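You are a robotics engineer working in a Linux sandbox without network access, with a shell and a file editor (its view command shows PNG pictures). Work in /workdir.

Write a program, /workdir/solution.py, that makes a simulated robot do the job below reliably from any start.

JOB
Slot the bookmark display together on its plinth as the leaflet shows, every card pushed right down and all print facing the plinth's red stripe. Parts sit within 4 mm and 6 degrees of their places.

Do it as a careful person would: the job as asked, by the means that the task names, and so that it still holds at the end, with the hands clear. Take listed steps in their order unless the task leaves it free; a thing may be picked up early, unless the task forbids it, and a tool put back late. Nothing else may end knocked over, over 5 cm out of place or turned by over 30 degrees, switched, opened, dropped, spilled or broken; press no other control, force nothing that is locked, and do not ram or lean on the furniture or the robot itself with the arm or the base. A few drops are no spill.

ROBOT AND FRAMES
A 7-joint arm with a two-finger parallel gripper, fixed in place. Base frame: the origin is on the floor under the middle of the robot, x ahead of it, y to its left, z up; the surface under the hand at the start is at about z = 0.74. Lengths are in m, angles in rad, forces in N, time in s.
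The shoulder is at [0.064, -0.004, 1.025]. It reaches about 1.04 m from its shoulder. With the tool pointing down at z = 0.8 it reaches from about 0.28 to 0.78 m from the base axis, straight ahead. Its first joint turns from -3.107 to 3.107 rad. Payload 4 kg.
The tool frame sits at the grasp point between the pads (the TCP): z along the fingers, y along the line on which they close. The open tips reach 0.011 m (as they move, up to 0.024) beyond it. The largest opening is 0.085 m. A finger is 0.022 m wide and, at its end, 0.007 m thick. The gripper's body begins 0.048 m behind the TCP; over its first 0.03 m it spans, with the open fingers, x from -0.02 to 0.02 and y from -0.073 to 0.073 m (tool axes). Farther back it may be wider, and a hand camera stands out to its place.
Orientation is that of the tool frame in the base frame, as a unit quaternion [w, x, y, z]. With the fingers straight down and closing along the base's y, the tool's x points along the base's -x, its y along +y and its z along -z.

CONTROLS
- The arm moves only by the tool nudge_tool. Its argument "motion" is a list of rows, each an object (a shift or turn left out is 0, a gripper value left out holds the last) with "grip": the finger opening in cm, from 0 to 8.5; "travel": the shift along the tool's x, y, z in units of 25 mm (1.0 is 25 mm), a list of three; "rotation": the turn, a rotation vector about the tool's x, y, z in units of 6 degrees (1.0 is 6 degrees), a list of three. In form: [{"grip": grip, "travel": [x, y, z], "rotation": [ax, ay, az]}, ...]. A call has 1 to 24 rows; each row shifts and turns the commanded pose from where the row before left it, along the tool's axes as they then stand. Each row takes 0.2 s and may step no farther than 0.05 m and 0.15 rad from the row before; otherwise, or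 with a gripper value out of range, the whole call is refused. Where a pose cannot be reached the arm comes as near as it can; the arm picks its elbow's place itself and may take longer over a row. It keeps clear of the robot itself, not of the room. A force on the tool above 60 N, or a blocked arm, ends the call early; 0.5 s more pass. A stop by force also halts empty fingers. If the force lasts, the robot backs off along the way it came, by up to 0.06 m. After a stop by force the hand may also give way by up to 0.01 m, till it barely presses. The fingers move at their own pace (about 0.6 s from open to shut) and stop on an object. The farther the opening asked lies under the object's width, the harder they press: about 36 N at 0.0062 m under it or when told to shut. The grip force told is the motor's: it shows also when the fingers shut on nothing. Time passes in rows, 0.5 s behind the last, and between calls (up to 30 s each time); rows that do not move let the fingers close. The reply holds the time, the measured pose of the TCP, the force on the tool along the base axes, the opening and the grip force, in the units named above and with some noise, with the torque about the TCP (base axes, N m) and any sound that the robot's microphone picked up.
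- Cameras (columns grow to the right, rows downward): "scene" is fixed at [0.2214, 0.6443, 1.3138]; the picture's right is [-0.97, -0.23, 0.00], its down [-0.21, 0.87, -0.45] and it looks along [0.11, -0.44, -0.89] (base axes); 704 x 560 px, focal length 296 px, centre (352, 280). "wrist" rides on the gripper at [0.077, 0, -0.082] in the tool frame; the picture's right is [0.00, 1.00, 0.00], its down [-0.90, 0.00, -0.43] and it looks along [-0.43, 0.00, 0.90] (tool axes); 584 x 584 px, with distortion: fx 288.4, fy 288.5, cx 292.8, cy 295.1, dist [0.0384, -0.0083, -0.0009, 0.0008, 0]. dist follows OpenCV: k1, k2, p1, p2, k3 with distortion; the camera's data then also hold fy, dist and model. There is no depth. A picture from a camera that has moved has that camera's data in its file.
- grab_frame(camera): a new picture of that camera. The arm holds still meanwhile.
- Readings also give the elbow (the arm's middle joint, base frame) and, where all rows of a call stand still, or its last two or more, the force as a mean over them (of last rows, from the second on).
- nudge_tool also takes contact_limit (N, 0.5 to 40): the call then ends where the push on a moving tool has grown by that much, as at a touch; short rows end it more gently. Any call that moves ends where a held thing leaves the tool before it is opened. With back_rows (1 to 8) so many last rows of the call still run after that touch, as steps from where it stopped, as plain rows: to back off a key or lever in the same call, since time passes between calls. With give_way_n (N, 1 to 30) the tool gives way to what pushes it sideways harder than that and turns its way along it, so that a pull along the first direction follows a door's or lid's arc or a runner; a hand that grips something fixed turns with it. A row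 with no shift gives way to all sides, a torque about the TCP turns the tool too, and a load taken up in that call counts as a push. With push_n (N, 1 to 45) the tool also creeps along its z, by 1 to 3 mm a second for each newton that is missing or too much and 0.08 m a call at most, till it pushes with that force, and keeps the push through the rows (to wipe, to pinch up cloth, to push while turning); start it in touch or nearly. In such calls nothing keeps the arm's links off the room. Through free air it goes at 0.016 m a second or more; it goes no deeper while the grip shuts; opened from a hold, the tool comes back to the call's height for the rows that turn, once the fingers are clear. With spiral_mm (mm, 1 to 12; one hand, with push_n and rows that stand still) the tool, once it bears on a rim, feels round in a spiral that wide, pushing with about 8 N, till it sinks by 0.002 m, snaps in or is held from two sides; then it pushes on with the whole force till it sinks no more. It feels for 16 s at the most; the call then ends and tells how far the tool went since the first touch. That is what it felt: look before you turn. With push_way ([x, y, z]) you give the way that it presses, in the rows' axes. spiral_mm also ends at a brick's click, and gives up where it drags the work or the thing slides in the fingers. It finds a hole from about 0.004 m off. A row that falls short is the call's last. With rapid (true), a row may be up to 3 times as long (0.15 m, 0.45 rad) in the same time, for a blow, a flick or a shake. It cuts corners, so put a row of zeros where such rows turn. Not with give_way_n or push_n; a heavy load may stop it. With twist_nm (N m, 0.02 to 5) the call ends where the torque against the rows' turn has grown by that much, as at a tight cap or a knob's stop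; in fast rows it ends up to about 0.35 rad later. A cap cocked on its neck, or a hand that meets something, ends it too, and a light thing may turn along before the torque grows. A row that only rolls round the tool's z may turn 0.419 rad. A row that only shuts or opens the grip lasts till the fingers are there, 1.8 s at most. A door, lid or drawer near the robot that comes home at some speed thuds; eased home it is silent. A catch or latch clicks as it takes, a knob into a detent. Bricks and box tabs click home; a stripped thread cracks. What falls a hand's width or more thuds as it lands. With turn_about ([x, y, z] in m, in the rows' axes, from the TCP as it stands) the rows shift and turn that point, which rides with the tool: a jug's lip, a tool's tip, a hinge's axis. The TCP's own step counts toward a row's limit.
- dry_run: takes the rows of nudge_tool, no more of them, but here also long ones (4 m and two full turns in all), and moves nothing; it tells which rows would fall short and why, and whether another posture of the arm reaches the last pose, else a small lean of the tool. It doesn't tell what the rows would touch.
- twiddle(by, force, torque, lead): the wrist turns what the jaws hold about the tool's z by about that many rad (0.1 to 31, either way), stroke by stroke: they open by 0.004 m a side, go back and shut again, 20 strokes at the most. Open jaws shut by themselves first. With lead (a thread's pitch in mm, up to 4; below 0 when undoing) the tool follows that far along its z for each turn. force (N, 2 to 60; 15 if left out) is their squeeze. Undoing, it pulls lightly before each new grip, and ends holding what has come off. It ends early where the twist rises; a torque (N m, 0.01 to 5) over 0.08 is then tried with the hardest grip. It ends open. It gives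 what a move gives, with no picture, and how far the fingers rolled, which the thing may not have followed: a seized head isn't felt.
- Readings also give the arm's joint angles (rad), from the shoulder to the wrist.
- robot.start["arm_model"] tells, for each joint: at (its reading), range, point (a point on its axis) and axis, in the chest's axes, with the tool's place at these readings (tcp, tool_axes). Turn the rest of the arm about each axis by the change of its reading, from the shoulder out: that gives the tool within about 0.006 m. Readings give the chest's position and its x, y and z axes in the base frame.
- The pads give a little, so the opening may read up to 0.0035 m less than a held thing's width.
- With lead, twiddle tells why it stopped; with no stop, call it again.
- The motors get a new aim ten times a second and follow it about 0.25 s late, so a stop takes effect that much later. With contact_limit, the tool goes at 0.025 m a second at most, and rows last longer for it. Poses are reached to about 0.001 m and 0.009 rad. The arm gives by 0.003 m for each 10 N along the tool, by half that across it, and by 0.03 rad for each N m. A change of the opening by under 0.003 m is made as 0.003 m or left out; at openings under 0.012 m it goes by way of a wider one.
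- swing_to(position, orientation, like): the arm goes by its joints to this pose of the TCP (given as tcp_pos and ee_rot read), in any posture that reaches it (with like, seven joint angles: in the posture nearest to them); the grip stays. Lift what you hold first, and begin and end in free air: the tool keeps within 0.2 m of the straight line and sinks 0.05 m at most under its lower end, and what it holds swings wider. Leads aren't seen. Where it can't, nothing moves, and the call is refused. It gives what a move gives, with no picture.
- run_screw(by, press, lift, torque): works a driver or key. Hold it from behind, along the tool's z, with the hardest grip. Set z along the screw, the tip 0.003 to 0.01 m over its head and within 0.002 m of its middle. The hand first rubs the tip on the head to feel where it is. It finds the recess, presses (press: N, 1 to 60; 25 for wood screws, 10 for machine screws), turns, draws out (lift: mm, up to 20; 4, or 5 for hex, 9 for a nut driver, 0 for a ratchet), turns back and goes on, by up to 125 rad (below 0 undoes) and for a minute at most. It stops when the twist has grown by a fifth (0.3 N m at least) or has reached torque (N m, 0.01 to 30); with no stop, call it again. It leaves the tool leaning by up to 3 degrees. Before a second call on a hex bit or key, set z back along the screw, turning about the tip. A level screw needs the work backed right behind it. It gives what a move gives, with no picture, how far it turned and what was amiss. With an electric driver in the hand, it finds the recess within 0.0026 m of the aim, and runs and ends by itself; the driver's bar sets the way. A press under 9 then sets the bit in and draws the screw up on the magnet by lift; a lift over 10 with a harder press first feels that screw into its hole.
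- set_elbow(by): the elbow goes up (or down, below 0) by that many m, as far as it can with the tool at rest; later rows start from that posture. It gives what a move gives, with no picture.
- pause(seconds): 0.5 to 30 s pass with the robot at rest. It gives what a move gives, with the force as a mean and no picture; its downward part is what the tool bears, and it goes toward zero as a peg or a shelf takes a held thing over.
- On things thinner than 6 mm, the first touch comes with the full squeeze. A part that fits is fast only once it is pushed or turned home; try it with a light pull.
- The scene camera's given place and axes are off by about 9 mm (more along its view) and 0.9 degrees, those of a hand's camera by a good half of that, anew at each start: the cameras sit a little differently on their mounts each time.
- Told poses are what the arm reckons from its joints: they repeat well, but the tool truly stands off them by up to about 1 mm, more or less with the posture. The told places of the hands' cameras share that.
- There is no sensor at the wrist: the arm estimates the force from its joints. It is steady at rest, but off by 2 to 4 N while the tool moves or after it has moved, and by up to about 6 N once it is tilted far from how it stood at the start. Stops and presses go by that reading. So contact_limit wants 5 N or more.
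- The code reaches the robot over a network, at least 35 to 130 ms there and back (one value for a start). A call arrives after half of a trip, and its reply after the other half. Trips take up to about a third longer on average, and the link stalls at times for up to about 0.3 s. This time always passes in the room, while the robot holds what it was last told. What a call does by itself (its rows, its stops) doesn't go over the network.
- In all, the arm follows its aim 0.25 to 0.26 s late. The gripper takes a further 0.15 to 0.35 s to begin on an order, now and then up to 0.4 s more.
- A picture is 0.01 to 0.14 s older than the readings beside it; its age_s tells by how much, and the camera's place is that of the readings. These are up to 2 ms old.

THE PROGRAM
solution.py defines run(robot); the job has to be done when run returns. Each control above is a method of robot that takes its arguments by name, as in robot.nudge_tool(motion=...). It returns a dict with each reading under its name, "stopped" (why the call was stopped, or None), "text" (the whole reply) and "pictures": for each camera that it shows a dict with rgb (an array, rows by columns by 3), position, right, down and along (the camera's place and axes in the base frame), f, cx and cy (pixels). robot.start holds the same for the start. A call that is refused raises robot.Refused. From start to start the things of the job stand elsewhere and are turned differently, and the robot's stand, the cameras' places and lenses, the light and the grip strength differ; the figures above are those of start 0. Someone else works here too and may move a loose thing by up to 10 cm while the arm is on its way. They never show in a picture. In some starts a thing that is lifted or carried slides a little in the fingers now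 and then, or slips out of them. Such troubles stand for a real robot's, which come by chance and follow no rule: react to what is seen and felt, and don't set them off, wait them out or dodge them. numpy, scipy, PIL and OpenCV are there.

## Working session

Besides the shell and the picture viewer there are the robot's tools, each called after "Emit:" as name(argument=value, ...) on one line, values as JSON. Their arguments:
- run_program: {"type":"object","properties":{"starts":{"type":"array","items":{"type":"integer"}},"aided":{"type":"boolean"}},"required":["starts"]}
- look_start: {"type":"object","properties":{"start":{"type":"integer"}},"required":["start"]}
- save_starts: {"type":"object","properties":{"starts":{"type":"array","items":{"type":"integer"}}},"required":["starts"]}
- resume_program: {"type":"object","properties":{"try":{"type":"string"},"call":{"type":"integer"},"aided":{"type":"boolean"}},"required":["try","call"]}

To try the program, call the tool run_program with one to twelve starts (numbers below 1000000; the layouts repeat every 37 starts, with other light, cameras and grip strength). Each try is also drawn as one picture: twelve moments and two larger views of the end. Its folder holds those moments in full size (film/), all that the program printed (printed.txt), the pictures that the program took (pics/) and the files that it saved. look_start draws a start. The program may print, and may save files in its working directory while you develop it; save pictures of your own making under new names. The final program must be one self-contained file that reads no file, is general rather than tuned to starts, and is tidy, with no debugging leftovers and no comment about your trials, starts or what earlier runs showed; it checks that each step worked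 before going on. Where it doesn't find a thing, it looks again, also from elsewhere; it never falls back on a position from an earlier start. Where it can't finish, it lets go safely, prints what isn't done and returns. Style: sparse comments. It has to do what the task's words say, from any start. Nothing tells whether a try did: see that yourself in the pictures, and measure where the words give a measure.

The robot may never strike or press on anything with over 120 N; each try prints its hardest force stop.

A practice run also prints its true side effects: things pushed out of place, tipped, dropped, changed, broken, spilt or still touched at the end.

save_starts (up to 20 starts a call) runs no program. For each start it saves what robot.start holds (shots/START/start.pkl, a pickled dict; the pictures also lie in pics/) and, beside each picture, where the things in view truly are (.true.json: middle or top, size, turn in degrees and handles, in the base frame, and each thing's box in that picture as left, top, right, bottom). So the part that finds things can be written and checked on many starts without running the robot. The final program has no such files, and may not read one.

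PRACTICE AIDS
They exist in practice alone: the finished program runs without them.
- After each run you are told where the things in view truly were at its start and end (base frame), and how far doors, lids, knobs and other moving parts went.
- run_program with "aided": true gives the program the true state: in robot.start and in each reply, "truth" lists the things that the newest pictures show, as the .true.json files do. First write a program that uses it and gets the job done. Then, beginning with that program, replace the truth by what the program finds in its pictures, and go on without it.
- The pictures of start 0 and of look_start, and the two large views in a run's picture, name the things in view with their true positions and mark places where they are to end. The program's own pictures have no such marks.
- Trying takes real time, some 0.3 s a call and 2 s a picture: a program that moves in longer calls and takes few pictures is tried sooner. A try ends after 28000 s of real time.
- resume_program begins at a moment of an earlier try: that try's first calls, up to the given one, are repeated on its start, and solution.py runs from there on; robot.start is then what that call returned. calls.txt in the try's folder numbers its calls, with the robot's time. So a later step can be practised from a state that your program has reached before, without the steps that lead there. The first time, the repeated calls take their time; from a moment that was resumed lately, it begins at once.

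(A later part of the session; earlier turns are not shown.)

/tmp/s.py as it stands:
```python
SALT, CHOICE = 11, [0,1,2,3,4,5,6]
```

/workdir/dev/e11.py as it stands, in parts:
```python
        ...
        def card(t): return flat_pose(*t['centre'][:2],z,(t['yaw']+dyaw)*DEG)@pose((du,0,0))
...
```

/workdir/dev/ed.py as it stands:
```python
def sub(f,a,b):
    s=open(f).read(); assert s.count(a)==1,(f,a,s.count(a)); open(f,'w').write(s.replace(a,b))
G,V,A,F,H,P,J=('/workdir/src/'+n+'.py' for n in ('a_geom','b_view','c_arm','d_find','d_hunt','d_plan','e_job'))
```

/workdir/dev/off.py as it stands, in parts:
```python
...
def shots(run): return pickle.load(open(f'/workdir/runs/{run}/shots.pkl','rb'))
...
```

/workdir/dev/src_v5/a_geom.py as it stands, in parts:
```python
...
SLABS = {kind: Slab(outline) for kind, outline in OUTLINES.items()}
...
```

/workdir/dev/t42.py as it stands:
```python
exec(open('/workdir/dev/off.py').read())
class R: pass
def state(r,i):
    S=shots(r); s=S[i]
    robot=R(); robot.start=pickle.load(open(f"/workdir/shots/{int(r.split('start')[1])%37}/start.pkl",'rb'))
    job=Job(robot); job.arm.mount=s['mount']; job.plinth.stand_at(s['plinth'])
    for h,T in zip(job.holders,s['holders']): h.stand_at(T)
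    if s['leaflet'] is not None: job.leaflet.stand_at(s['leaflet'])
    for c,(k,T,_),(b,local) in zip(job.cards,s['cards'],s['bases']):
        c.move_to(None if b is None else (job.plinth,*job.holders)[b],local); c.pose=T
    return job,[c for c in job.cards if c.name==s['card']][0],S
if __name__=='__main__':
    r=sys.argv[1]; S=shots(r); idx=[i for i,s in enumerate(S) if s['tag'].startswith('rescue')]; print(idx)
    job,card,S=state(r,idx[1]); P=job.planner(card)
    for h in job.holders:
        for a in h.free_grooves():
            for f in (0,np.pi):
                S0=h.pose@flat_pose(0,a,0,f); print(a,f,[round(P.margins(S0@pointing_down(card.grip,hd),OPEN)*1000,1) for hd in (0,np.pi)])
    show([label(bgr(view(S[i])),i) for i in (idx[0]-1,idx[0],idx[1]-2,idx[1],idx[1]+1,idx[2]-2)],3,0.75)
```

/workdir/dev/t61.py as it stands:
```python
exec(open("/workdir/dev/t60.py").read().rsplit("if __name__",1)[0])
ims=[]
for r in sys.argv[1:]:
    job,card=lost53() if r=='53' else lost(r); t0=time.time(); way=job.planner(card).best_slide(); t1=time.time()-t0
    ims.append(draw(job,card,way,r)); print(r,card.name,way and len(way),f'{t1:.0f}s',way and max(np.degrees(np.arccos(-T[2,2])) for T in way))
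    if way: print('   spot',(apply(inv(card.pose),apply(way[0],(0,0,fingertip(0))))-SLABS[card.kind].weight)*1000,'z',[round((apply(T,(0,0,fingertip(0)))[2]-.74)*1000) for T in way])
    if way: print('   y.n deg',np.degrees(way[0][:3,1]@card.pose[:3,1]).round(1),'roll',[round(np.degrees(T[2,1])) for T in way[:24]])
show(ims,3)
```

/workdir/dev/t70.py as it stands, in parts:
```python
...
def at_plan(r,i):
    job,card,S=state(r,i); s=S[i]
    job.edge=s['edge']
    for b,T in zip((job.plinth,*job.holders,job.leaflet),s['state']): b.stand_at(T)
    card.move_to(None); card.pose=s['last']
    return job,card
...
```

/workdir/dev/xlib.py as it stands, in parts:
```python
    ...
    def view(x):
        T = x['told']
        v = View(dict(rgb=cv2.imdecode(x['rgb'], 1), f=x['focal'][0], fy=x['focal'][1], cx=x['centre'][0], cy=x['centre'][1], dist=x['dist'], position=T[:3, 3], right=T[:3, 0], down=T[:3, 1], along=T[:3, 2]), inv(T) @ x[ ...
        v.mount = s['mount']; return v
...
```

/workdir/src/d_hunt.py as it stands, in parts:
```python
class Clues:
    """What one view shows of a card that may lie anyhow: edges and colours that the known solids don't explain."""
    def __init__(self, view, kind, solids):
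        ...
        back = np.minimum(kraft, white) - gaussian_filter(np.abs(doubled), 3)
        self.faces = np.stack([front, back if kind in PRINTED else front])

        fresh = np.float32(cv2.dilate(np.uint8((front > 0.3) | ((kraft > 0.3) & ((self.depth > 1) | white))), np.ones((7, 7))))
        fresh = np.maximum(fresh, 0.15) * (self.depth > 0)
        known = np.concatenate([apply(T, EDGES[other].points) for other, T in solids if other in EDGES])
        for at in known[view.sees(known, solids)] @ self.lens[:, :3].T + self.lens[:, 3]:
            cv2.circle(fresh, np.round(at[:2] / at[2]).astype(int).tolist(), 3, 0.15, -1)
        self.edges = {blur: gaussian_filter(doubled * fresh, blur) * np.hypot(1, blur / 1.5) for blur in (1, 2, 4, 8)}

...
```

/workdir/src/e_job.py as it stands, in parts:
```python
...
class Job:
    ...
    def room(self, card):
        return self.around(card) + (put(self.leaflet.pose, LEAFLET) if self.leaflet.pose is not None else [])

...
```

```bash
cd /workdir; ls -la runs/090_start16 | head -20; cat runs/090_start16/printed.txt; tail -8 runs/090_start16/log.txt | cut -c1-200; tail -3 runs/090_start16/calls.txt | cut -c1-200; dmesg 2>/dev/null | tail -5; cat /sys/fs/cgroup/memory.events 2>/dev/null; cat /sys/fs/cgroup/memory.max /sys/fs/cgroup/memory.peak 2>/dev/null; free -m; df -h /workdir /tmp; ps aux --sort=-rss | head -5 | cut -c1-160
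```

```text
total 1440
drwxr-xr-x   4 agent agent    4096 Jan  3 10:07 .
drwxr-xr-x 226 agent agent   12288 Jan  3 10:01 ..
-rw-r--r--   1 agent agent    2308 Jan  1  1970 calls.txt
drwxr-xr-x   2 agent agent    4096 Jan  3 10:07 film
-rw-r--r--   1 agent agent 1333062 Jan  1  1970 film.png
-rw-r--r--   1 agent agent   10450 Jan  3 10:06 log.txt
drwxr-xr-x   2 agent agent    4096 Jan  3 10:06 pics
-rw-r--r--   1 agent agent       0 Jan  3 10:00 printed.txt
-rw-r--r--   1 agent agent   94246 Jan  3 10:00 solution.py
[34] grab<fetch<place t=201.8 call=101
    fit orange 1 0.72 90 [-0.1  0.7 -0.2  0.   0.   0.4] true[-0.2  0.   0.7] yaw 0.4 tilt 0/0
[35] grab<fetch<place t=206.2 call=104
  grab -> ok
[36] watch<lift<fetch t=207.7 call=106
    hold 0.99  [ 0.  -0.2 -0.   0. ] true[0.  0.6 0.1] yaw -0.4 tilt 0/0
  lift -> True
[37] watch<sight<carry t=212.6 call=108
106 207.8 s grab_frame
107 212.6 s nudge_tool
108 212.6 s grab_frame
               total        used        free      shared  buff/cache   available
Mem:            3984         353        3276          13         581        3631
Swap:              0           0           0
Filesystem      Size  Used Avail Use% Mounted on
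/dev/vda        252G  7.3G   74G   9% /
/dev/vda        252G  7.3G   74G   9% /
USER       PID %CPU %MEM    VSZ   RSS TTY      STAT START   TIME COMMAND
root         1  0.5  0.3  65412 13216 ?        S<Ll 05:31   1:37 /process_api --firecracker-init --addr 0.0.0.0:2024 --max-ws-buffer-size 32768 --block-local-co
agent     6676  0.0  0.1   7112  4228 ?        R    10:20   0:00 ps aux --sort=-rss
agent     6678  0.0  0.0   7696  3416 ?        S    10:20   0:00 cut -c1-160
```

```bash
cd /workdir; cat > dev/t82.py <<'E'
exec(open("/workdir/dev/t70.py").read().rsplit("if __name__",1)[0])
r='090_start27'; S=shots(r); job,card=at_plan(r,38); c=Clues(view(S[33]),card.kind,job.room(card))
print(c.depth.dtype,c.faces.dtype,[e.dtype for e in c.edges.values()], sum(s.depth.nbytes for s in SLABS.values())/1e6)
E
python3 dev/t82.py
```

```text
float64 float32 [dtype('complex128'), dtype('complex128'), dtype('complex128'), dtype('complex128')] 16.521904
```

```bash
cd /workdir; python3 - <<'E'
exec(open('/workdir/dev/ed.py').read())
sub(H,"{blur: gaussian_filter(doubled * fresh, blur) * np.hypot(1, blur / 1.5) for blur in (1, 2, 4, 8)}","{blur: np.complex64(gaussian_filter(doubled * fresh, blur) * np.hypot(1, blur / 1.5))\n                      for blur in (1, 2, 4, 8)}")
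E
python3 dev/t81.py
```

```text
base 115
shots 142
[38, 48, 57]
state 174
spot: peak 80 MB, rss 233, max 260 3.8s
edge: peak 18 MB, rss 233, max 260 1.2s
search: peak 58 MB, rss 180, max 260 6.8s
stock: peak 87 MB, rss 198, max 260 6.3s
clues: peak 58 MB, rss 241, max 260 0.9s
hunt: peak 156 MB, rss 197, max 347 26.6s
fit: peak 67 MB, rss 201, max 347 0.7s
grasp: peak 2 MB, rss 201, max 347 5.5s
slide: peak 26 MB, rss 213, max 347 3.4s
```

```bash
cd /workdir; echo "SALT, CHOICE = 23, [2,3,4,6,6,0]" > /tmp/s.py; ./mk dev/inject.py /tmp/s.py; python3 -c "import solution"
```

```text
(no output)
```

Emit:
run_program(starts=[0,3,8,12,14,16,19,22,24,29,31,34], aided=true)

```text
start 0: the program ran to its end; ended at 276 s after 110 calls; force stops 0; side effects: none; picture: runs/091_start0/film.png
truly, at the start (base frame, m): display plinth middle [0.407, 0.468, 0.746], turned 134.0 degrees; yellow tier card middle [0.576, 0.238, 0.781], turned -26.0 degrees; orange tier card middle [0.597, 0.282, 0.793], turned -26.0 degrees; red tier card middle [0.618, 0.325, 0.804], turned -26.0 degrees; header card middle [0.639, 0.368, 0.818], turned -26.0 degrees; side card middle [0.334, 0.633, 0.809], turned -13.0 degrees; side card middle [0.226, 0.658, 0.809], turned -13.0 degrees; divider card middle [0.278, 0.635, 0.813], turned -13.0 degrees; grooved card holder middle [0.608, 0.303, 0.753], turned -26.0 degrees; grooved card holder middle [0.28, 0.645, 0.753], turned 77.0 degrees; bookmark display leaflet middle [0.572, 0.691, 0.873], turned -41.0 degrees
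truly, at the end (base frame, m): display plinth middle [0.407, 0.469, 0.746], turned 135.0 degrees; yellow tier card middle [0.576, 0.238, 0.781], turned -26.0 degrees; orange tier card middle [0.597, 0.282, 0.793], turned -26.0 degrees; red tier card middle [0.618, 0.325, 0.804], turned -26.0 degrees; header card middle [0.639, 0.368, 0.818], turned -26.0 degrees; side card middle [0.364, 0.514, 0.804], turned 135.0 degrees; side card middle [0.227, 0.66, 0.809], turned -11.0 degrees; divider card middle [0.279, 0.639, 0.813], turned -11.0 degrees; bookmark display leaflet middle [0.572, 0.691, 0.873], turned -41.0 degrees; grooved card holder middle [0.608, 0.303, 0.753], turned -26.0 degrees; grooved card holder middle [0.281, 0.648, 0.753], turned 79.0 degrees
DROP side card 1 ['carry', 'fetch', 'place'] t 94.8 [0.339, 0.6318, 0.9977] call 37
  stop ['release', 'place', 'place_once'] None call 39
  plan cost 5.2 open 0.013 pitch 0 at [-75.7   0.   49.7] 21s
  stand side card 1 calls 64-80 36s base 1 
  feel side card 1
Not done: (test ends here) recovered. Still to slot in: side card 1, side card 2, yellow tier, orange tier, red tier, divider, header.
t 276.5 calls 109

start 3: the program ran to its end; ended at 298 s after 72 calls; force stops 0; side effects: none; picture: runs/091_start3/film.png
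truly, at the start (base frame, m): display plinth middle [0.35, 0.445, 0.746], turned 50.0 degrees; yellow tier card middle [0.442, 0.215, 0.781], turned -53.0 degrees; orange tier card middle [0.481, 0.244, 0.793], turned -53.0 degrees; red tier card middle [0.519, 0.273, 0.804], turned -53.0 degrees; header card middle [0.557, 0.302, 0.818], turned -53.0 degrees; side card middle [0.234, 0.575, 0.809], turned -31.0 degrees; side card middle [0.139, 0.631, 0.809], turned -31.0 degrees; divider card middle [0.181, 0.594, 0.813], turned -31.0 degrees; grooved card holder middle [0.186, 0.603, 0.753], turned 59.0 degrees; grooved card holder middle [0.5, 0.258, 0.753], turned -53.0 degrees
truly, at the end (base frame, m): display plinth middle [0.35, 0.445, 0.746], turned 50.0 degrees; yellow tier card middle [0.442, 0.215, 0.781], turned -53.0 degrees; orange tier card middle [0.481, 0.244, 0.793], turned -53.0 degrees; red tier card middle [0.519, 0.273, 0.804], turned -53.0 degrees; header card middle [0.557, 0.302, 0.818], turned -53.0 degrees; side card middle [0.356, 0.641, 0.742], turned -136.0 degrees; side card middle [0.139, 0.631, 0.809], turned -31.0 degrees; divider card middle [0.181, 0.594, 0.813], turned -31.0 degrees; bookmark display leaflet middle [0.605, 0.617, 0.873], turned -37.0 degrees; grooved card holder middle [0.186, 0.603, 0.753], turned 59.0 degrees; grooved card holder middle [0.5, 0.258, 0.753], turned -53.0 degrees
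DROP side card 1 ['carry', 'fetch', 'place'] t 96.7 [0.341, 0.5132, 0.9982] call 37
  plan none 10s
  slide side card 1 calls 71-71 0s base None 
Not done: the side card 1 lies where the fingers can't get round it. Still to slot in: side card 1, side card 2, yellow tier, orange tier, red tier, divider, header.
t 298.0 calls 72

start 8: the program ran to its end; ended at 730 s after 295 calls; force stops 0; side effects: none; picture: runs/091_start8/film.png
truly, at the start (base frame, m): display plinth middle [0.372, 0.45, 0.746], turned -134.0 degrees; yellow tier card middle [0.532, 0.213, 0.781], turned -29.0 degrees; orange tier card middle [0.555, 0.255, 0.793], turned -29.0 degrees; red tier card middle [0.578, 0.297, 0.804], turned -29.0 degrees; header card middle [0.601, 0.339, 0.818], turned -29.0 degrees; side card middle [0.265, 0.567, 0.809], turned -51.0 degrees; side card middle [0.195, 0.652, 0.809], turned -51.0 degrees; divider card middle [0.222, 0.603, 0.813], turned -51.0 degrees
truly, at the end (base frame, m): display plinth middle [0.372, 0.451, 0.746], turned -133.0 degrees; yellow tier card middle [0.338, 0.484, 0.787], turned -133.0 degrees; orange tier card middle [0.366, 0.457, 0.799], turned -133.0 degrees; red tier card middle [0.394, 0.43, 0.81], turned -133.0 degrees; header card middle [0.586, 0.344, 0.818], turned -10.0 degrees; side card middle [0.33, 0.406, 0.804], turned -133.0 degrees; side card middle [0.415, 0.496, 0.804], turned -133.0 degrees; divider card middle [0.221, 0.602, 0.813], turned -52.0 degrees; grooved card holder middle [0.228, 0.608, 0.753], turned 38.0 degrees; bookmark display leaflet middle [0.559, 0.684, 0.873], turned -35.0 degrees; grooved card holder middle [0.574, 0.273, 0.753], turned -10.0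 degrees
  no lift side card 2 call 61
DROP red tier ['carry', 'fetch', 'place'] t 304.9 [0.5669, 0.3092, 1.023] call 148
  plan cost 10.1 open 0.015 pitch 24 at [-90.   -9.7  74.3] 34s
  stand red tier calls 174-186 20s base 1 
DROP red tier ['carry', 'fetch', 'place'] t 443.7 [0.2757, 0.5682, 1.0234] call 198
  plan cost 1.7 open 0.013 pitch 0 at [-72.3   0.  119. ] 8s
DROP red tier ['rescue', 'place', 'place_once'] t 524.8 [0.1797, 0.5694, 0.9103] call 224
  plan cost 3.5 open 0.022 pitch 24 at [-79.4  -7.1  97.9] 7s
  stand red tier calls 257-269 21s base 1 
Not done: (test ends here) recovered. Still to slot in: red tier, divider, header.
t 730.4 calls 295

start 12: the program ran to its end; ended at 543 s after 251 calls; force stops 0; side effects: none; picture: runs/091_start12/film.png
truly, at the start (base frame, m): display plinth middle [0.411, 0.418, 0.746], turned -148.0 degrees; yellow tier card middle [0.576, 0.221, 0.781], turned -24.0 degrees; orange tier card middle [0.596, 0.265, 0.793], turned -24.0 degrees; red tier card middle [0.616, 0.309, 0.804], turned -24.0 degrees; header card middle [0.636, 0.352, 0.818], turned -24.0 degrees; side card middle [0.279, 0.501, 0.809], turned -57.0 degrees; side card middle [0.219, 0.593, 0.809], turned -57.0 degrees; divider card middle [0.241, 0.542, 0.813], turned -57.0 degrees; grooved card holder middle [0.606, 0.287, 0.753], turned -24.0 degrees
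truly, at the end (base frame, m): display plinth middle [0.41, 0.419, 0.746], turned -148.0 degrees; yellow tier card middle [0.385, 0.459, 0.787], turned -148.0 degrees; orange tier card middle [0.406, 0.426, 0.799], turned -148.0 degrees; red tier card middle [0.426, 0.394, 0.81], turned -148.0 degrees; header card middle [0.437, 0.377, 0.88], turned -148.0 degrees; side card middle [0.358, 0.386, 0.804], turned -148.0 degrees; side card middle [0.463, 0.452, 0.804], turned -148.0 degrees; divider card middle [0.406, 0.427, 0.819], turned -148.0 degrees; grooved card holder middle [0.248, 0.547, 0.753], turned 34.0 degrees; bookmark display leaflet middle [0.637, 0.662, 0.873], turned -53.0 degrees; grooved card holder middle [0.606, 0.287, 0.753], turned -24.0 degrees
  feel side card 2
DROP header ['carry', 'fetch', 'place'] t 396.0 [0.5158, 0.3655, 1.0271] call 187
  plan cost 0.0 open 0.013 pitch 0 at [ -4.8   0.  139.6] 11s
  stand header calls 213-225 23s base 1 
Not done: (test ends here) recovered. Still to slot in: header.
t 542.5 calls 251

start 14: the program ran to its end; ended at 908 s after 284 calls; force stops 0; side effects: none; picture: runs/091_start14/film.png
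truly, at the start (base frame, m): display plinth middle [0.42, 0.407, 0.746], turned -123.0 degrees; yellow tier card middle [0.647, 0.118, 0.781], turned -16.0 degrees; orange tier card middle [0.66, 0.164, 0.793], turned -16.0 degrees; red tier card middle [0.673, 0.21, 0.804], turned -16.0 degrees; header card middle [0.686, 0.257, 0.818], turned -16.0 degrees; side card middle [0.329, 0.499, 0.809], turned -43.0 degrees; side card middle [0.248, 0.574, 0.809], turned -43.0 degrees; divider card middle [0.282, 0.529, 0.813], turned -43.0 degrees; grooved card holder middle [0.666, 0.187, 0.753], turned -16.0 degrees; grooved card holder middle [0.289, 0.537, 0.753], turned 47.0 degrees
truly, at the end (base frame, m): display plinth middle [0.373, 0.365, 0.746], turned -122.0 degrees; yellow tier card middle [0.647, 0.118, 0.781], turned -16.0 degrees; orange tier card middle [0.66, 0.164, 0.793], turned -16.0 degrees; red tier card middle [0.673, 0.21, 0.804], turned -16.0 degrees; header card middle [0.686, 0.257, 0.818], turned -16.0 degrees; side card middle [0.34, 0.312, 0.804], turned -122.0 degrees; side card middle [0.247, 0.575, 0.809], turned -43.0 degrees; divider card middle [0.281, 0.53, 0.813], turned -43.0 degrees; grooved card holder middle [0.288, 0.538, 0.753], turned 47.0 degrees
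DROP side card 1 ['carry', 'fetch', 'place'] t 99.3 [0.4036, 0.3692, 0.9984] call 36
  stop ['look_round', 'seek', 'place'] None call 45
  plan none 10s
  slide side card 1 calls 56-66 55s base None 
  plan none 13s
  slide side card 1 calls 81-89 52s base None 
  plan none 6s
  slide side card 1 calls 104-112 52s base None 
  plan none 4s
  slide side card 1 calls 131-139 52s base None 
  stop ['look_round', 'seek', 'place'] None call 147
  plan none 3s
  slide side card 1 calls 158-168 55s base None 
  plan cost 6.6 open 0.014 pitch 33 at [-76.5 -11.2  38. ] 6s
  stand side card 1 calls 193-211 35s base None 
  plan cost 0.6 open 0.013 pitch 0 at [-32.1   0.   57.5] 5s
  stand side card 1 calls 242-252 24s base 1 
  stop ['close_look', 'locate', 'fetch'] None call 253
Not done: (test ends here) recovered. Still to slot in: side card 1, side card 2, yellow tier, orange tier, red tier, divider, header.
t 908.4 calls 277

start 16: the program ran to its end; ended at 630 s after 274 calls; force stops 0; side effects: none; picture: runs/091_start16/film.png
truly, at the start (base frame, m): display plinth middle [0.427, 0.398, 0.746], turned -34.0 degrees; yellow tier card middle [0.498, 0.204, 0.781], turned -66.0 degrees; orange tier card middle [0.542, 0.223, 0.793], turned -66.0 degrees; red tier card middle [0.586, 0.242, 0.804], turned -66.0 degrees; header card middle [0.63, 0.262, 0.818], turned -66.0 degrees; side card middle [0.261, 0.555, 0.809], turned -35.0 degrees; side card middle [0.171, 0.618, 0.809], turned -35.0 degrees; divider card middle [0.211, 0.578, 0.813], turned -35.0 degrees; grooved card holder middle [0.564, 0.233, 0.753], turned -66.0 degrees; bookmark display leaflet middle [0.623, 0.513, 0.873], turned -47.0 degrees
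truly, at the end (base frame, m): display plinth middle [0.426, 0.397, 0.746], turned -34.0 degrees; yellow tier card middle [0.399, 0.358, 0.787], turned -35.0 degrees; orange tier card middle [0.421, 0.39, 0.799], turned -35.0 degrees; red tier card middle [0.443, 0.422, 0.81], turned -35.0 degrees; header card middle [0.454, 0.438, 0.88], turned -34.0 degrees; side card middle [0.477, 0.362, 0.804], turned -34.0 degrees; side card middle [0.375, 0.432, 0.804], turned -34.0 degrees; divider card middle [0.421, 0.389, 0.819], turned -35.0 degrees; bookmark display leaflet middle [0.624, 0.513, 0.873], turned -47.0 degrees; grooved card holder middle [0.556, 0.219, 0.753], turned -71.0 degrees; grooved card holder middle [0.216, 0.586, 0.753], turned 54.0 degrees
DROP header ['carry', 'fetch', 'place'] t 330.9 [0.5664, 0.3551, 1.0266] call 180
  plan none 76s
  slide header calls 202-210 42s base None 
  plan cost 5.5 open 0.042 pitch 52 at [ 68.3 -11.   87.5] 26s
  stand header calls 235-249 28s base 2 
Not done: (test ends here) recovered. Still to slot in: header.
t 630.4 calls 274

start 19: the program ran to its end; ended at 455 s after 204 calls; force stops 0; side effects: none; picture: runs/091_start19/film.png
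truly, at the start (base frame, m): display plinth middle [0.293, 0.464, 0.746], turned -131.0 degrees; yellow tier card middle [0.469, 0.339, 0.781], turned -35.0 degrees; orange tier card middle [0.497, 0.378, 0.793], turned -35.0 degrees; red tier card middle [0.524, 0.418, 0.804], turned -35.0 degrees; header card middle [0.551, 0.457, 0.818], turned -35.0 degrees; side card middle [0.273, 0.655, 0.809], turned -51.0 degrees; side card middle [0.204, 0.741, 0.809], turned -51.0 degrees; divider card middle [0.23, 0.692, 0.813], turned -51.0 degrees
truly, at the end (base frame, m): display plinth middle [0.292, 0.463, 0.746], turned -133.0 degrees; yellow tier card middle [0.257, 0.496, 0.787], turned -133.0 degrees; orange tier card middle [0.285, 0.469, 0.799], turned -133.0 degrees; red tier card middle [0.313, 0.443, 0.81], turned -133.0 degrees; header card middle [0.551, 0.456, 0.818], turned -35.0 degrees; side card middle [0.249, 0.418, 0.804], turned -133.0 degrees; side card middle [0.334, 0.509, 0.804], turned -133.0 degrees; divider card middle [0.23, 0.694, 0.813], turned -52.0 degrees; grooved card holder middle [0.238, 0.7, 0.753], turned 38.0 degrees; grooved card holder middle [0.51, 0.398, 0.753], turned -35.0 degrees; bookmark display leaflet middle [0.486, 0.793, 0.873], turned -33.0 degrees
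DROP red tier ['carry', 'fetch', 'place'] t 285.6 [0.3634, 0.4366, 1.024] call 134
  plan cost 3.3 open 0.021 pitch 24 at [79.9 -6.4 67.9] 23s
  stand red tier calls 160-178 38s base 1 
Not done: (test ends here) recovered. Still to slot in: red tier, divider, header.
t 454.7 calls 203

start 22: the program ran to its end; ended at 427 s after 173 calls; force stops 0; side effects: none; picture: runs/091_start22/film.png
truly, at the start (base frame, m): display plinth middle [0.385, 0.293, 0.746], turned -49.0 degrees; yellow tier card middle [0.545, 0.126, 0.781], turned -51.0 degrees; orange tier card middle [0.582, 0.156, 0.793], turned -51.0 degrees; red tier card middle [0.619, 0.187, 0.804], turned -51.0 degrees; header card middle [0.656, 0.217, 0.818], turned -51.0 degrees; side card middle [0.232, 0.381, 0.809], turned -31.0 degrees; side card middle [0.139, 0.438, 0.809], turned -31.0 degrees; divider card middle [0.18, 0.401, 0.813], turned -31.0 degrees; grooved card holder middle [0.185, 0.409, 0.753], turned 59.0 degrees
truly, at the end (base frame, m): display plinth middle [0.386, 0.29, 0.746], turned -49.0 degrees; yellow tier card middle [0.35, 0.258, 0.787], turned -49.0 degrees; orange tier card middle [0.379, 0.283, 0.799], turned -49.0 degrees; red tier card middle [0.618, 0.186, 0.804], turned -50.0 degrees; header card middle [0.655, 0.217, 0.818], turned -50.0 degrees; side card middle [0.427, 0.242, 0.804], turned -49.0 degrees; side card middle [0.346, 0.336, 0.804], turned -49.0 degrees; divider card middle [0.18, 0.401, 0.813], turned -31.0 degrees; grooved card holder middle [0.185, 0.409, 0.753], turned 59.0 degrees; grooved card holder middle [0.6, 0.171, 0.753], turned -50.0 degrees
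  feel side card 2
DROP orange tier ['carry', 'fetch', 'place'] t 257.8 [0.394, 0.2978, 0.994] call 112
  plan cost 0.2 open 0.013 pitch 0 at [-20.    0.   87.6] 30s
  stand orange tier calls 138-148 18s base 1 
Not done: (test ends here) recovered. Still to slot in: orange tier, red tier, divider, header.
t 426.5 calls 173

start 24: the program ran to its end; ended at 338 s after 148 calls; force stops 0; side effects: none; picture: runs/091_start24/film.png
truly, at the start (base frame, m): display plinth middle [0.389, 0.327, 0.746], turned -144.0 degrees; yellow tier card middle [0.481, 0.12, 0.781], turned -72.0 degrees; orange tier card middle [0.527, 0.135, 0.793], turned -72.0 degrees; red tier card middle [0.572, 0.15, 0.804], turned -72.0 degrees; header card middle [0.618, 0.164, 0.818], turned -72.0 degrees; side card middle [0.26, 0.382, 0.809], turned -44.0 degrees; side card middle [0.181, 0.459, 0.809], turned -44.0 degrees; divider card middle [0.213, 0.413, 0.813], turned -44.0 degrees; grooved card holder middle [0.549, 0.142, 0.753], turned -72.0 degrees
truly, at the end (base frame, m): display plinth middle [0.389, 0.328, 0.746], turned -145.0 degrees; yellow tier card middle [0.362, 0.368, 0.787], turned -146.0 degrees; orange tier card middle [0.526, 0.135, 0.793], turned -73.0 degrees; red tier card middle [0.571, 0.149, 0.804], turned -73.0 degrees; header card middle [0.617, 0.163, 0.818], turned -73.0 degrees; side card middle [0.339, 0.293, 0.804], turned -145.0 degrees; side card middle [0.44, 0.363, 0.804], turned -145.0 degrees; divider card middle [0.213, 0.414, 0.813], turned -45.0 degrees; grooved card holder middle [0.22, 0.421, 0.753], turned 45.0 degrees; bookmark display leaflet middle [0.628, 0.518, 0.873], turned -58.0 degrees
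DROP yellow tier ['carry', 'fetch', 'place'] t 193.3 [0.4472, 0.2347, 0.9724] call 85
  plan cost 0.9 open 0.013 pitch 0 at [82.4  0.  40.9] 16s
  stand yellow tier calls 112-122 15s base 2 
Not done: (test ends here) recovered. Still to slot in: yellow tier, orange tier, red tier, divider, header.
t 338.0 calls 148

start 29: the program ran to its end; ended at 454 s after 201 calls; force stops 0; side effects: none; picture: runs/091_start29/film.png
truly, at the start (base frame, m): display plinth middle [0.455, 0.438, 0.746], turned 162.0 degrees; yellow tier card middle [0.559, 0.214, 0.781], turned -73.0 degrees; orange tier card middle [0.605, 0.228, 0.793], turned -73.0 degrees; red tier card middle [0.651, 0.242, 0.804], turned -73.0 degrees; header card middle [0.697, 0.256, 0.818], turned -73.0 degrees; side card middle [0.278, 0.495, 0.809], turned -55.0 degrees; side card middle [0.214, 0.585, 0.809], turned -55.0 degrees; divider card middle [0.238, 0.534, 0.813], turned -55.0 degrees; grooved card holder middle [0.246, 0.54, 0.753], turned 35.0 degrees; bookmark display leaflet middle [0.649, 0.573, 0.873], turned -46.0 degrees; grooved card holder middle [0.628, 0.235, 0.753], turned -73.0 degrees
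truly, at the end (base frame, m): display plinth middle [0.455, 0.439, 0.746], turned 163.0 degrees; yellow tier card middle [0.47, 0.485, 0.787], turned 163.0 degrees; orange tier card middle [0.458, 0.448, 0.799], turned 163.0 degrees; red tier card middle [0.447, 0.411, 0.81], turned 163.0 degrees; header card middle [0.696, 0.256, 0.818], turned -73.0 degrees; side card middle [0.396, 0.457, 0.804], turned 163.0 degrees; side card middle [0.515, 0.421, 0.804], turned 163.0 degrees; divider card middle [0.238, 0.534, 0.813], turned -54.0 degrees; bookmark display leaflet middle [0.649, 0.574, 0.873], turned -46.0 degrees; grooved card holder middle [0.246, 0.54, 0.753], turned 36.0 degrees; grooved card holder middle [0.628, 0.235, 0.753], turned -73.0 degrees
DROP red tier ['carry', 'fetch', 'place'] t 301.1 [0.526, 0.3489, 1.0239] call 140
  plan cost 1.7 open 0.013 pitch 0 at [74.2  0.  83.4] 17s
  stand red tier calls 166-176 18s base 1 
Not done: (test ends here) recovered. Still to slot in: red tier, divider, header.
t 454.2 calls 201

start 31: the program ran to its end; ended at 424 s after 189 calls; force stops 0; side effects: none; picture: runs/091_start31/film.png
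truly, at the start (base frame, m): display plinth middle [0.375, 0.348, 0.746], turned 130.0 degrees; yellow tier card middle [0.453, 0.163, 0.781], turned -61.0 degrees; orange tier card middle [0.495, 0.187, 0.793], turned -61.0 degrees; red tier card middle [0.537, 0.21, 0.804], turned -61.0 degrees; header card middle [0.579, 0.233, 0.818], turned -61.0 degrees; side card middle [0.274, 0.517, 0.809], turned -31.0 degrees; side card middle [0.18, 0.574, 0.809], turned -31.0 degrees; divider card middle [0.222, 0.537, 0.813], turned -31.0 degrees; grooved card holder middle [0.516, 0.198, 0.753], turned -61.0 degrees
truly, at the end (base frame, m): display plinth middle [0.375, 0.348, 0.746], turned 130.0 degrees; yellow tier card middle [0.412, 0.38, 0.787], turned 130.0 degrees; orange tier card middle [0.382, 0.355, 0.799], turned 130.0 degrees; red tier card middle [0.536, 0.21, 0.804], turned -61.0 degrees; header card middle [0.578, 0.233, 0.818], turned -61.0 degrees; side card middle [0.335, 0.396, 0.804], turned 130.0 degrees; side card middle [0.415, 0.301, 0.804], turned 130.0 degrees; divider card middle [0.225, 0.539, 0.813], turned -31.0 degrees; bookmark display leaflet middle [0.638, 0.509, 0.873], turned -35.0 degrees; grooved card holder middle [0.515, 0.198, 0.753], turned -61.0 degrees; grooved card holder middle [0.23, 0.547, 0.753], turned 59.0 degrees
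  no lift side card 2 call 63
DROP orange tier ['carry', 'fetch', 'place'] t 265.8 [0.4825, 0.2081, 0.9945] call 126
  plan cost 0.2 open 0.013 pitch 0 at [-20.    0.   87.6] 21s
  stand orange tier calls 152-164 21s base 1 
Not done: (test ends here) recovered. Still to slot in: orange tier, red tier, divider, header.
t 424.2 calls 189

start 34: the program ran to its end; ended at 454 s after 171 calls; force stops 0; side effects: none; picture: runs/091_start34/film.png
truly, at the start (base frame, m): display plinth middle [0.279, 0.36, 0.746], turned 144.0 degrees; yellow tier card middle [0.45, 0.262, 0.781], turned -49.0 degrees; orange tier card middle [0.486, 0.294, 0.793], turned -49.0 degrees; red tier card middle [0.522, 0.325, 0.804], turned -49.0 degrees; header card middle [0.558, 0.357, 0.818], turned -49.0 degrees; side card middle [0.158, 0.524, 0.809], turned -50.0 degrees; side card middle [0.088, 0.608, 0.809], turned -50.0 degrees; divider card middle [0.115, 0.56, 0.813], turned -50.0 degrees; grooved card holder middle [0.123, 0.566, 0.753], turned 40.0 degrees
truly, at the end (base frame, m): display plinth middle [0.279, 0.359, 0.746], turned 144.0 degrees; yellow tier card middle [0.45, 0.262, 0.781], turned -49.0 degrees; orange tier card middle [0.486, 0.294, 0.793], turned -49.0 degrees; red tier card middle [0.522, 0.325, 0.804], turned -49.0 degrees; header card middle [0.558, 0.357, 0.818], turned -49.0 degrees; side card middle [0.229, 0.396, 0.804], turned 144.0 degrees; side card middle [0.329, 0.323, 0.804], turned 144.0 degrees; divider card middle [0.118, 0.558, 0.813], turned -50.0 degrees; bookmark display leaflet middle [0.4, 0.66, 0.873], turned -28.0 degrees; grooved card holder middle [0.125, 0.565, 0.753], turned 40.0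 degrees; grooved card holder middle [0.504, 0.31, 0.753], turned -49.0 degrees
  no lift side card 1 call 38
DROP side card 2 ['watch', 'sight', 'insert'] t 178.5 [0.3351, 0.3086, 0.9394] call 78
  plan cost 0.1 open 0.013 pitch 0 at [ 1.9  0.  75.8] 9s
  stand side card 2 calls 105-117 24s base 1 
DROP side card 2 ['carry', 'fetch', 'place'] t 319.4 [0.1651, 0.529, 0.9732] call 129
Not done: (test ends here) recovered. Still to slot in: side card 2, yellow tier, orange tier, red tier, divider, header.
t 454.3 calls 171
```

```bash
cd /workdir; python3 dev/t61.py 091_start3; grep -v "swing like" runs/091_start3/log.txt | tail -60 | cut -c1-150; grep "fit plinth" runs/091_start14/log.txt | cut -c1-130 | awk '$4>0.6' | head -20
```

```text
091_start3 side card 1 None 27s None
[16] crossview<wide_views<seek t=114.3 call=47
[17] overview<wide_views<seek t=120.7 call=49
[18] overview<wide_views<seek t=123.4 call=51
[19] crossview<wide_views<seek t=129.2 call=53
    fit plinth 2 0.58 2548 [-3.6  0.5 -0.4 -0.   0.   0.1] true[ 1.  -0.2  0.4] yaw 0.7 tilt 0/0
    fit plinth 2 0.58 2548 [ 3.5 -0.2 -0.4 -0.   0.  -1.7] true[ 1.  -0.2  0.4] yaw 0.7 tilt 0/0
    fit plinth 2 0.40 2600 [-6.7  2.6  0.4 -0.  -0.   1.2] true[-24.1  -0.5  -0.4] yaw 0.8 tilt 0/0
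    fit plinth 2 0.36 2456 [16.8  0.2  0.1 -0.  -0.  -1.5] true[26.7 -0.4 -0.1] yaw 0.5 tilt 0/0
    fit plinth 2 0.35 2530 [ 0.6  2.4 -0.2  0.  -0.   1.2] true[-0.8  8.2  0.2] yaw -179.2 tilt 0/0
    fit groove 5 0.65 3743 [ 1.2  0.7  0.1 -0.  -0.  -0.2] 
    fit groove 8 0.53 5437 [-1.1 -2.3  0.1  0.   0.   1. ] 
    fit groove 8 0.53 5429 [-3.   0.6  0.1  0.   0.  -1.2] 
    fit groove 8 0.41 5533 [ 3.3 10.7 -0.4  0.   0.   6.5] 
    fit groove 8 0.42 5622 [ 9.8  1.5  1.3 -0.   0.   3.7] 
    fit groove 8 0.40 5258 [-10.6   4.1   0.7   0.    0.    5.2] 
    fit leaflet 1 0.69 1423 [-0.1 -0.9 -1.2 -0.   0.  -0.1] 
  take_stock -> None
    fit side 1 0.64 2706 [ 0.8 -0.4 -0.2 -1.3 -0.4 -1. ] true[ 1.4 -0.9  0.1] yaw 143.8 tilt 90/90
    fit side 1 0.62 2664 [ 0.4 -8.9  3.1 -5.8 -0.2 -5.1] true[ 1.5 -1.6  0.6] yaw 143.8 tilt 92/90
    fit side 1 0.62 2760 [ 1.6 -6.9  4.8 -2.8  1.   3.1] true[ 1.5 -3.  -0. ] yaw 144.0 tilt 89/90
    fit side 1 0.62 2764 [-0.3 -2.2  2.1  7.5 -1.5 -0.6] true[ 1.6 -2.8 -0.5] yaw 143.9 tilt 86/90
    fit side 1 0.27 1648 [ 4.7  1.1  4.8 -0.2  1.5  1.6] true[ -4.9 109.8  34.7] yaw -46.1 tilt 88/0
    fit side 1 0.22 1723 [ 4.5  3.2  0.5  1.4  2.1 -0.6] true[ 63.1  65.7 -59.9] yaw -119.5 tilt 92/90
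    fit side 1 0.26 1611 [ 5.3  0.8 -4.4  1.7  1.7 -1.1] true[-10.7 112.3  22. ] yaw 34.3 tilt 88/0
[20] look_round<seek<place t=162.8 call=55
[21] look_round<seek<place t=168.0 call=57
[22] look_round<seek<place t=173.3 call=59
    fit side 1 0.64 2331 [ 0.5 -1.1  0.   1.6 -0.2  1.2] true[1.5 1.2 0. ] yaw 143.7 tilt 92/90
    fit side 1 0.57 2335 [ 0.4 -8.5  6.6 -1.2 -0.4  1.8] true[ 1.8 -2.3 -0.3] yaw 143.3 tilt 90/90
    fit side 1 0.45 2272 [ 0.2 -8.7  4.3 -0.3 -4.3 -6.7] true[ 0.2 -3.   2.3] yaw 141.1 tilt 93/90
    fit side 1 0.54 2284 [  2.9 -12.8   9.1  -6.7  -1.5  -5.3] true[ 1.3 -1.3  0.4] yaw 143.6 tilt 97/90
    fit side 1 0.64 2331 [-0.3 -0.5  0.1  1.8  0.2  1.4] true[ 1.5  1.2 -0. ] yaw 143.6 tilt 91/90
    fit side 1 0.17 1424 [ 1.9  4.4 -3.5  2.   3.5 -1.6] true[ 63.8  66.1 -42.9] yaw -127.3 tilt 94/90
    fit side 1 0.20 1454 [-5.6 -5.3 -3.3 -2.   1.   2.2] true[-51.1 -63.3   4.1] yaw 78.2 tilt 150/90
[23] look_round<seek<place t=208.6 call=61
[24] look_round<seek<place t=213.8 call=63
[25] look_round<seek<place t=219.1 call=65
    fit side 1 0.63 2313 [ 0.5 -1.4 -0.2 -1.   0.1  0.1] true[ 1.5  0.9 -0. ] yaw 143.7 tilt 91/90
    fit side 1 0.50 2266 [ 2.  -6.7  5.6  2.7 -3.9 -5.2] true[ 0.2 -2.8  0.4] yaw 142.0 tilt 90/90
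    fit side 1 0.46 2283 [  0.9 -12.2   7.9  -5.8   0.2  -4.6] true[ 1.3 -2.4  3.6] yaw 143.6 tilt 95/90
    fit side 1 0.50 2373 [ 1.4 -8.   2.9  1.  -1.4  7.2] true[ 2.2 -4.5 -0.3] yaw 143.3 tilt 89/90
    fit side 1 0.62 2320 [ 0.2  0.  -0.1 -0.5 -0.1 -0.2] true[1.5 0.7 0.1] yaw 143.8 tilt 91/90
    fit side 1 0.22 1438 [ 4.3  5.   1.6  2.5  3.4 -1.4] true[ 61.9  65.1 -48.8] yaw -125.5 tilt 93/90
    fit side 1 0.19 1380 [ 2.7 -4.5 -1.1 -2.2 -2.9  1. ] true[-54.2 -65.2   5.4] yaw 76.8 tilt 154/90
[26] look_round<seek<place t=256.7 call=67
[27] look_round<seek<place t=261.9 call=69
[28] look_round<seek<place t=267.2 call=71
    fit side 1 0.63 2313 [ 0.9 -0.9  0.   0.2 -0.3  0.2] true[1.4 0.7 0.1] yaw 143.8 tilt 91/90
    fit side 1 0.58 2317 [-0.8 -7.2  5.3 -1.7  2.1  5.8] true[ 1.7 -3.  -0.3] yaw 143.6 tilt 89/90
    fit side 1 0.57 2285 [  1.1 -10.9   5.4  -5.4  -1.3  -5.6] true[ 1.2 -0.8  0.1] yaw 144.1 tilt 97/90
    fit side 1 0.42 2308 [-1.  -9.1  3.3  0.1 -0.7 -7.1] true[-0.1 -4.1  2.5] yaw 140.6 tilt 92/90
    fit side 1 0.63 2314 [ 0.2  0.3 -0.1  0.2 -0.1  0.1] true[1.4 0.8 0.1] yaw 143.8 tilt 91/90
    fit side 1 0.21 1426 [ 3.6  4.7  1.5  2.1  3.6 -1.8] true[ 62.2  65.8 -48.1] yaw -129.6 tilt 94/90
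    fit side 1 0.22 1461 [-5.6 -6.1 -2.3 -2.9  2.9  1.4] true[-52.1 -63.9   0.5] yaw 77.2 tilt 148/90
  seek side card 1 calls 39-71 168s base None true[1.4 0.8 0.1] yaw 143.8 tilt 91/90
-- rescue
  plan none 10s
-- slide
  slide side card 1 calls 71-71 0s base None 
  rescue side card 1 calls 71-71 0s base None 
    fit plinth 2 1.00 450 [ 2.4 -1.7 12.7  0.2 -0.2 -0.5] true[ -5.6  -4.5 -12.7] yaw 0.5 tilt 0/0
    fit plinth 2 1.00 450 [-2.2 -1.9 -5.6 -0.1  0.2 -0.9] true[ 1.3 -3.8  5.6] yaw 0.9 tilt 0/0
    fit plinth 2 0.63 450 [-9.   0.4 -5.7 -0.1  0.2  2.1] true[-23.7  -3.8   5.7] yaw 0.9 tilt 0/0
    fit plinth 2 1.00 450 [-0.  0. -0. -0.  0.  0.] true[ 1.3 -3.8  5.7] yaw 0.9 tilt 0/0
    fit plinth 2 0.98 450 [-2.6 -1.  -1.9 -0.1  0.3  0.1] true[ 3.9 -2.8  7.6] yaw 0.8 tilt 0/0
    fit plinth 2 0.97 450 [ 4.6 -1.8 -2.1  0.1  0.2  0.1] true[-3.3 -2.   7.7] yaw 0.8 tilt 0/0
    fit plinth 2 0.99 450 [ 2.3 -8.7 -2.2 -0.1 -0.3  0.1] true[-1.   4.9  7.9] yaw 0.8 tilt 0/0
    fit plinth 2 1.00 450 [ 1.   0.   1.9 -0.3 -0.1  0.1] true[-0.3  0.6 -1.9] yaw 0.7 tilt 0/0
    fit plinth 2 0.98 450 [-0.  -0.1 -0.1  0.1  0.2  0. ] true[0.8 0.7 0.1] yaw 0.8 tilt 0/0
    fit plinth 2 0.97 450 [ 0.2 -0.  -0.2 -0.2  0.1 -0. ] true[0.6 0.6 0.2] yaw 0.8 tilt 0/0
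    fit plinth 2 0.99 450 [-0.   0.1 -0.3 -0.3  0.2 -0. ] true[0.8 0.6 0.4] yaw 0.8 tilt 0/0
    fit plinth 2 0.83 1893 [-0.5  0.1 -0.8  0.   0.   0.1] true[1.2 0.5 0.8] yaw 0.6 tilt 0/0
    fit plinth 2 0.73 2790 [ 0.6 -0.1  0.3 -0.   0.  -0. ] true[ 0.7  0.6 -0.3] yaw 0.7 tilt 0/0
    fit plinth 2 0.73 2775 [ 6.2  6.8  0.4 -0.   0.   0.3] true[ 1.5  1.1 -0.4] yaw 0.3 tilt 0/0
    fit plinth 2 0.73 2775 [  6.2 -15.1   0.3  -0.    0.    0.3] true[ 1.5  1.1 -0.3] yaw 0.3 tilt 0/0
    fit plinth 2 0.73 2775 [-15.8 -15.1   0.3  -0.    0.    0.3] true[ 1.5  1.1 -0.3] yaw 0.3 tilt 0/0
    fit plinth 2 0.73 2785 [11.5 -3.1  0.2 -0.  -0.   0.4] true[ 0.7  0.5 -0.2] yaw -0.1 tilt 0/0
    fit plinth 2 0.72 2787 [ 9.6 -3.   0.5 -0.   0.   0.3] true[ 1.4  0.7 -0.5] yaw 0.6 tilt 0/0
    fit plinth 2 0.71 2789 [10.9 -3.3  0.3 -0.   0.   0.5] true[ 0.7  0.9 -0.3] yaw 0.1 tilt 0/0
    fit plinth 2 0.68 2786 [11.7 -2.9 -0.  -0.   0.   0.3] true[1.4 1.  0. ] yaw -0.1 tilt 0/0
```

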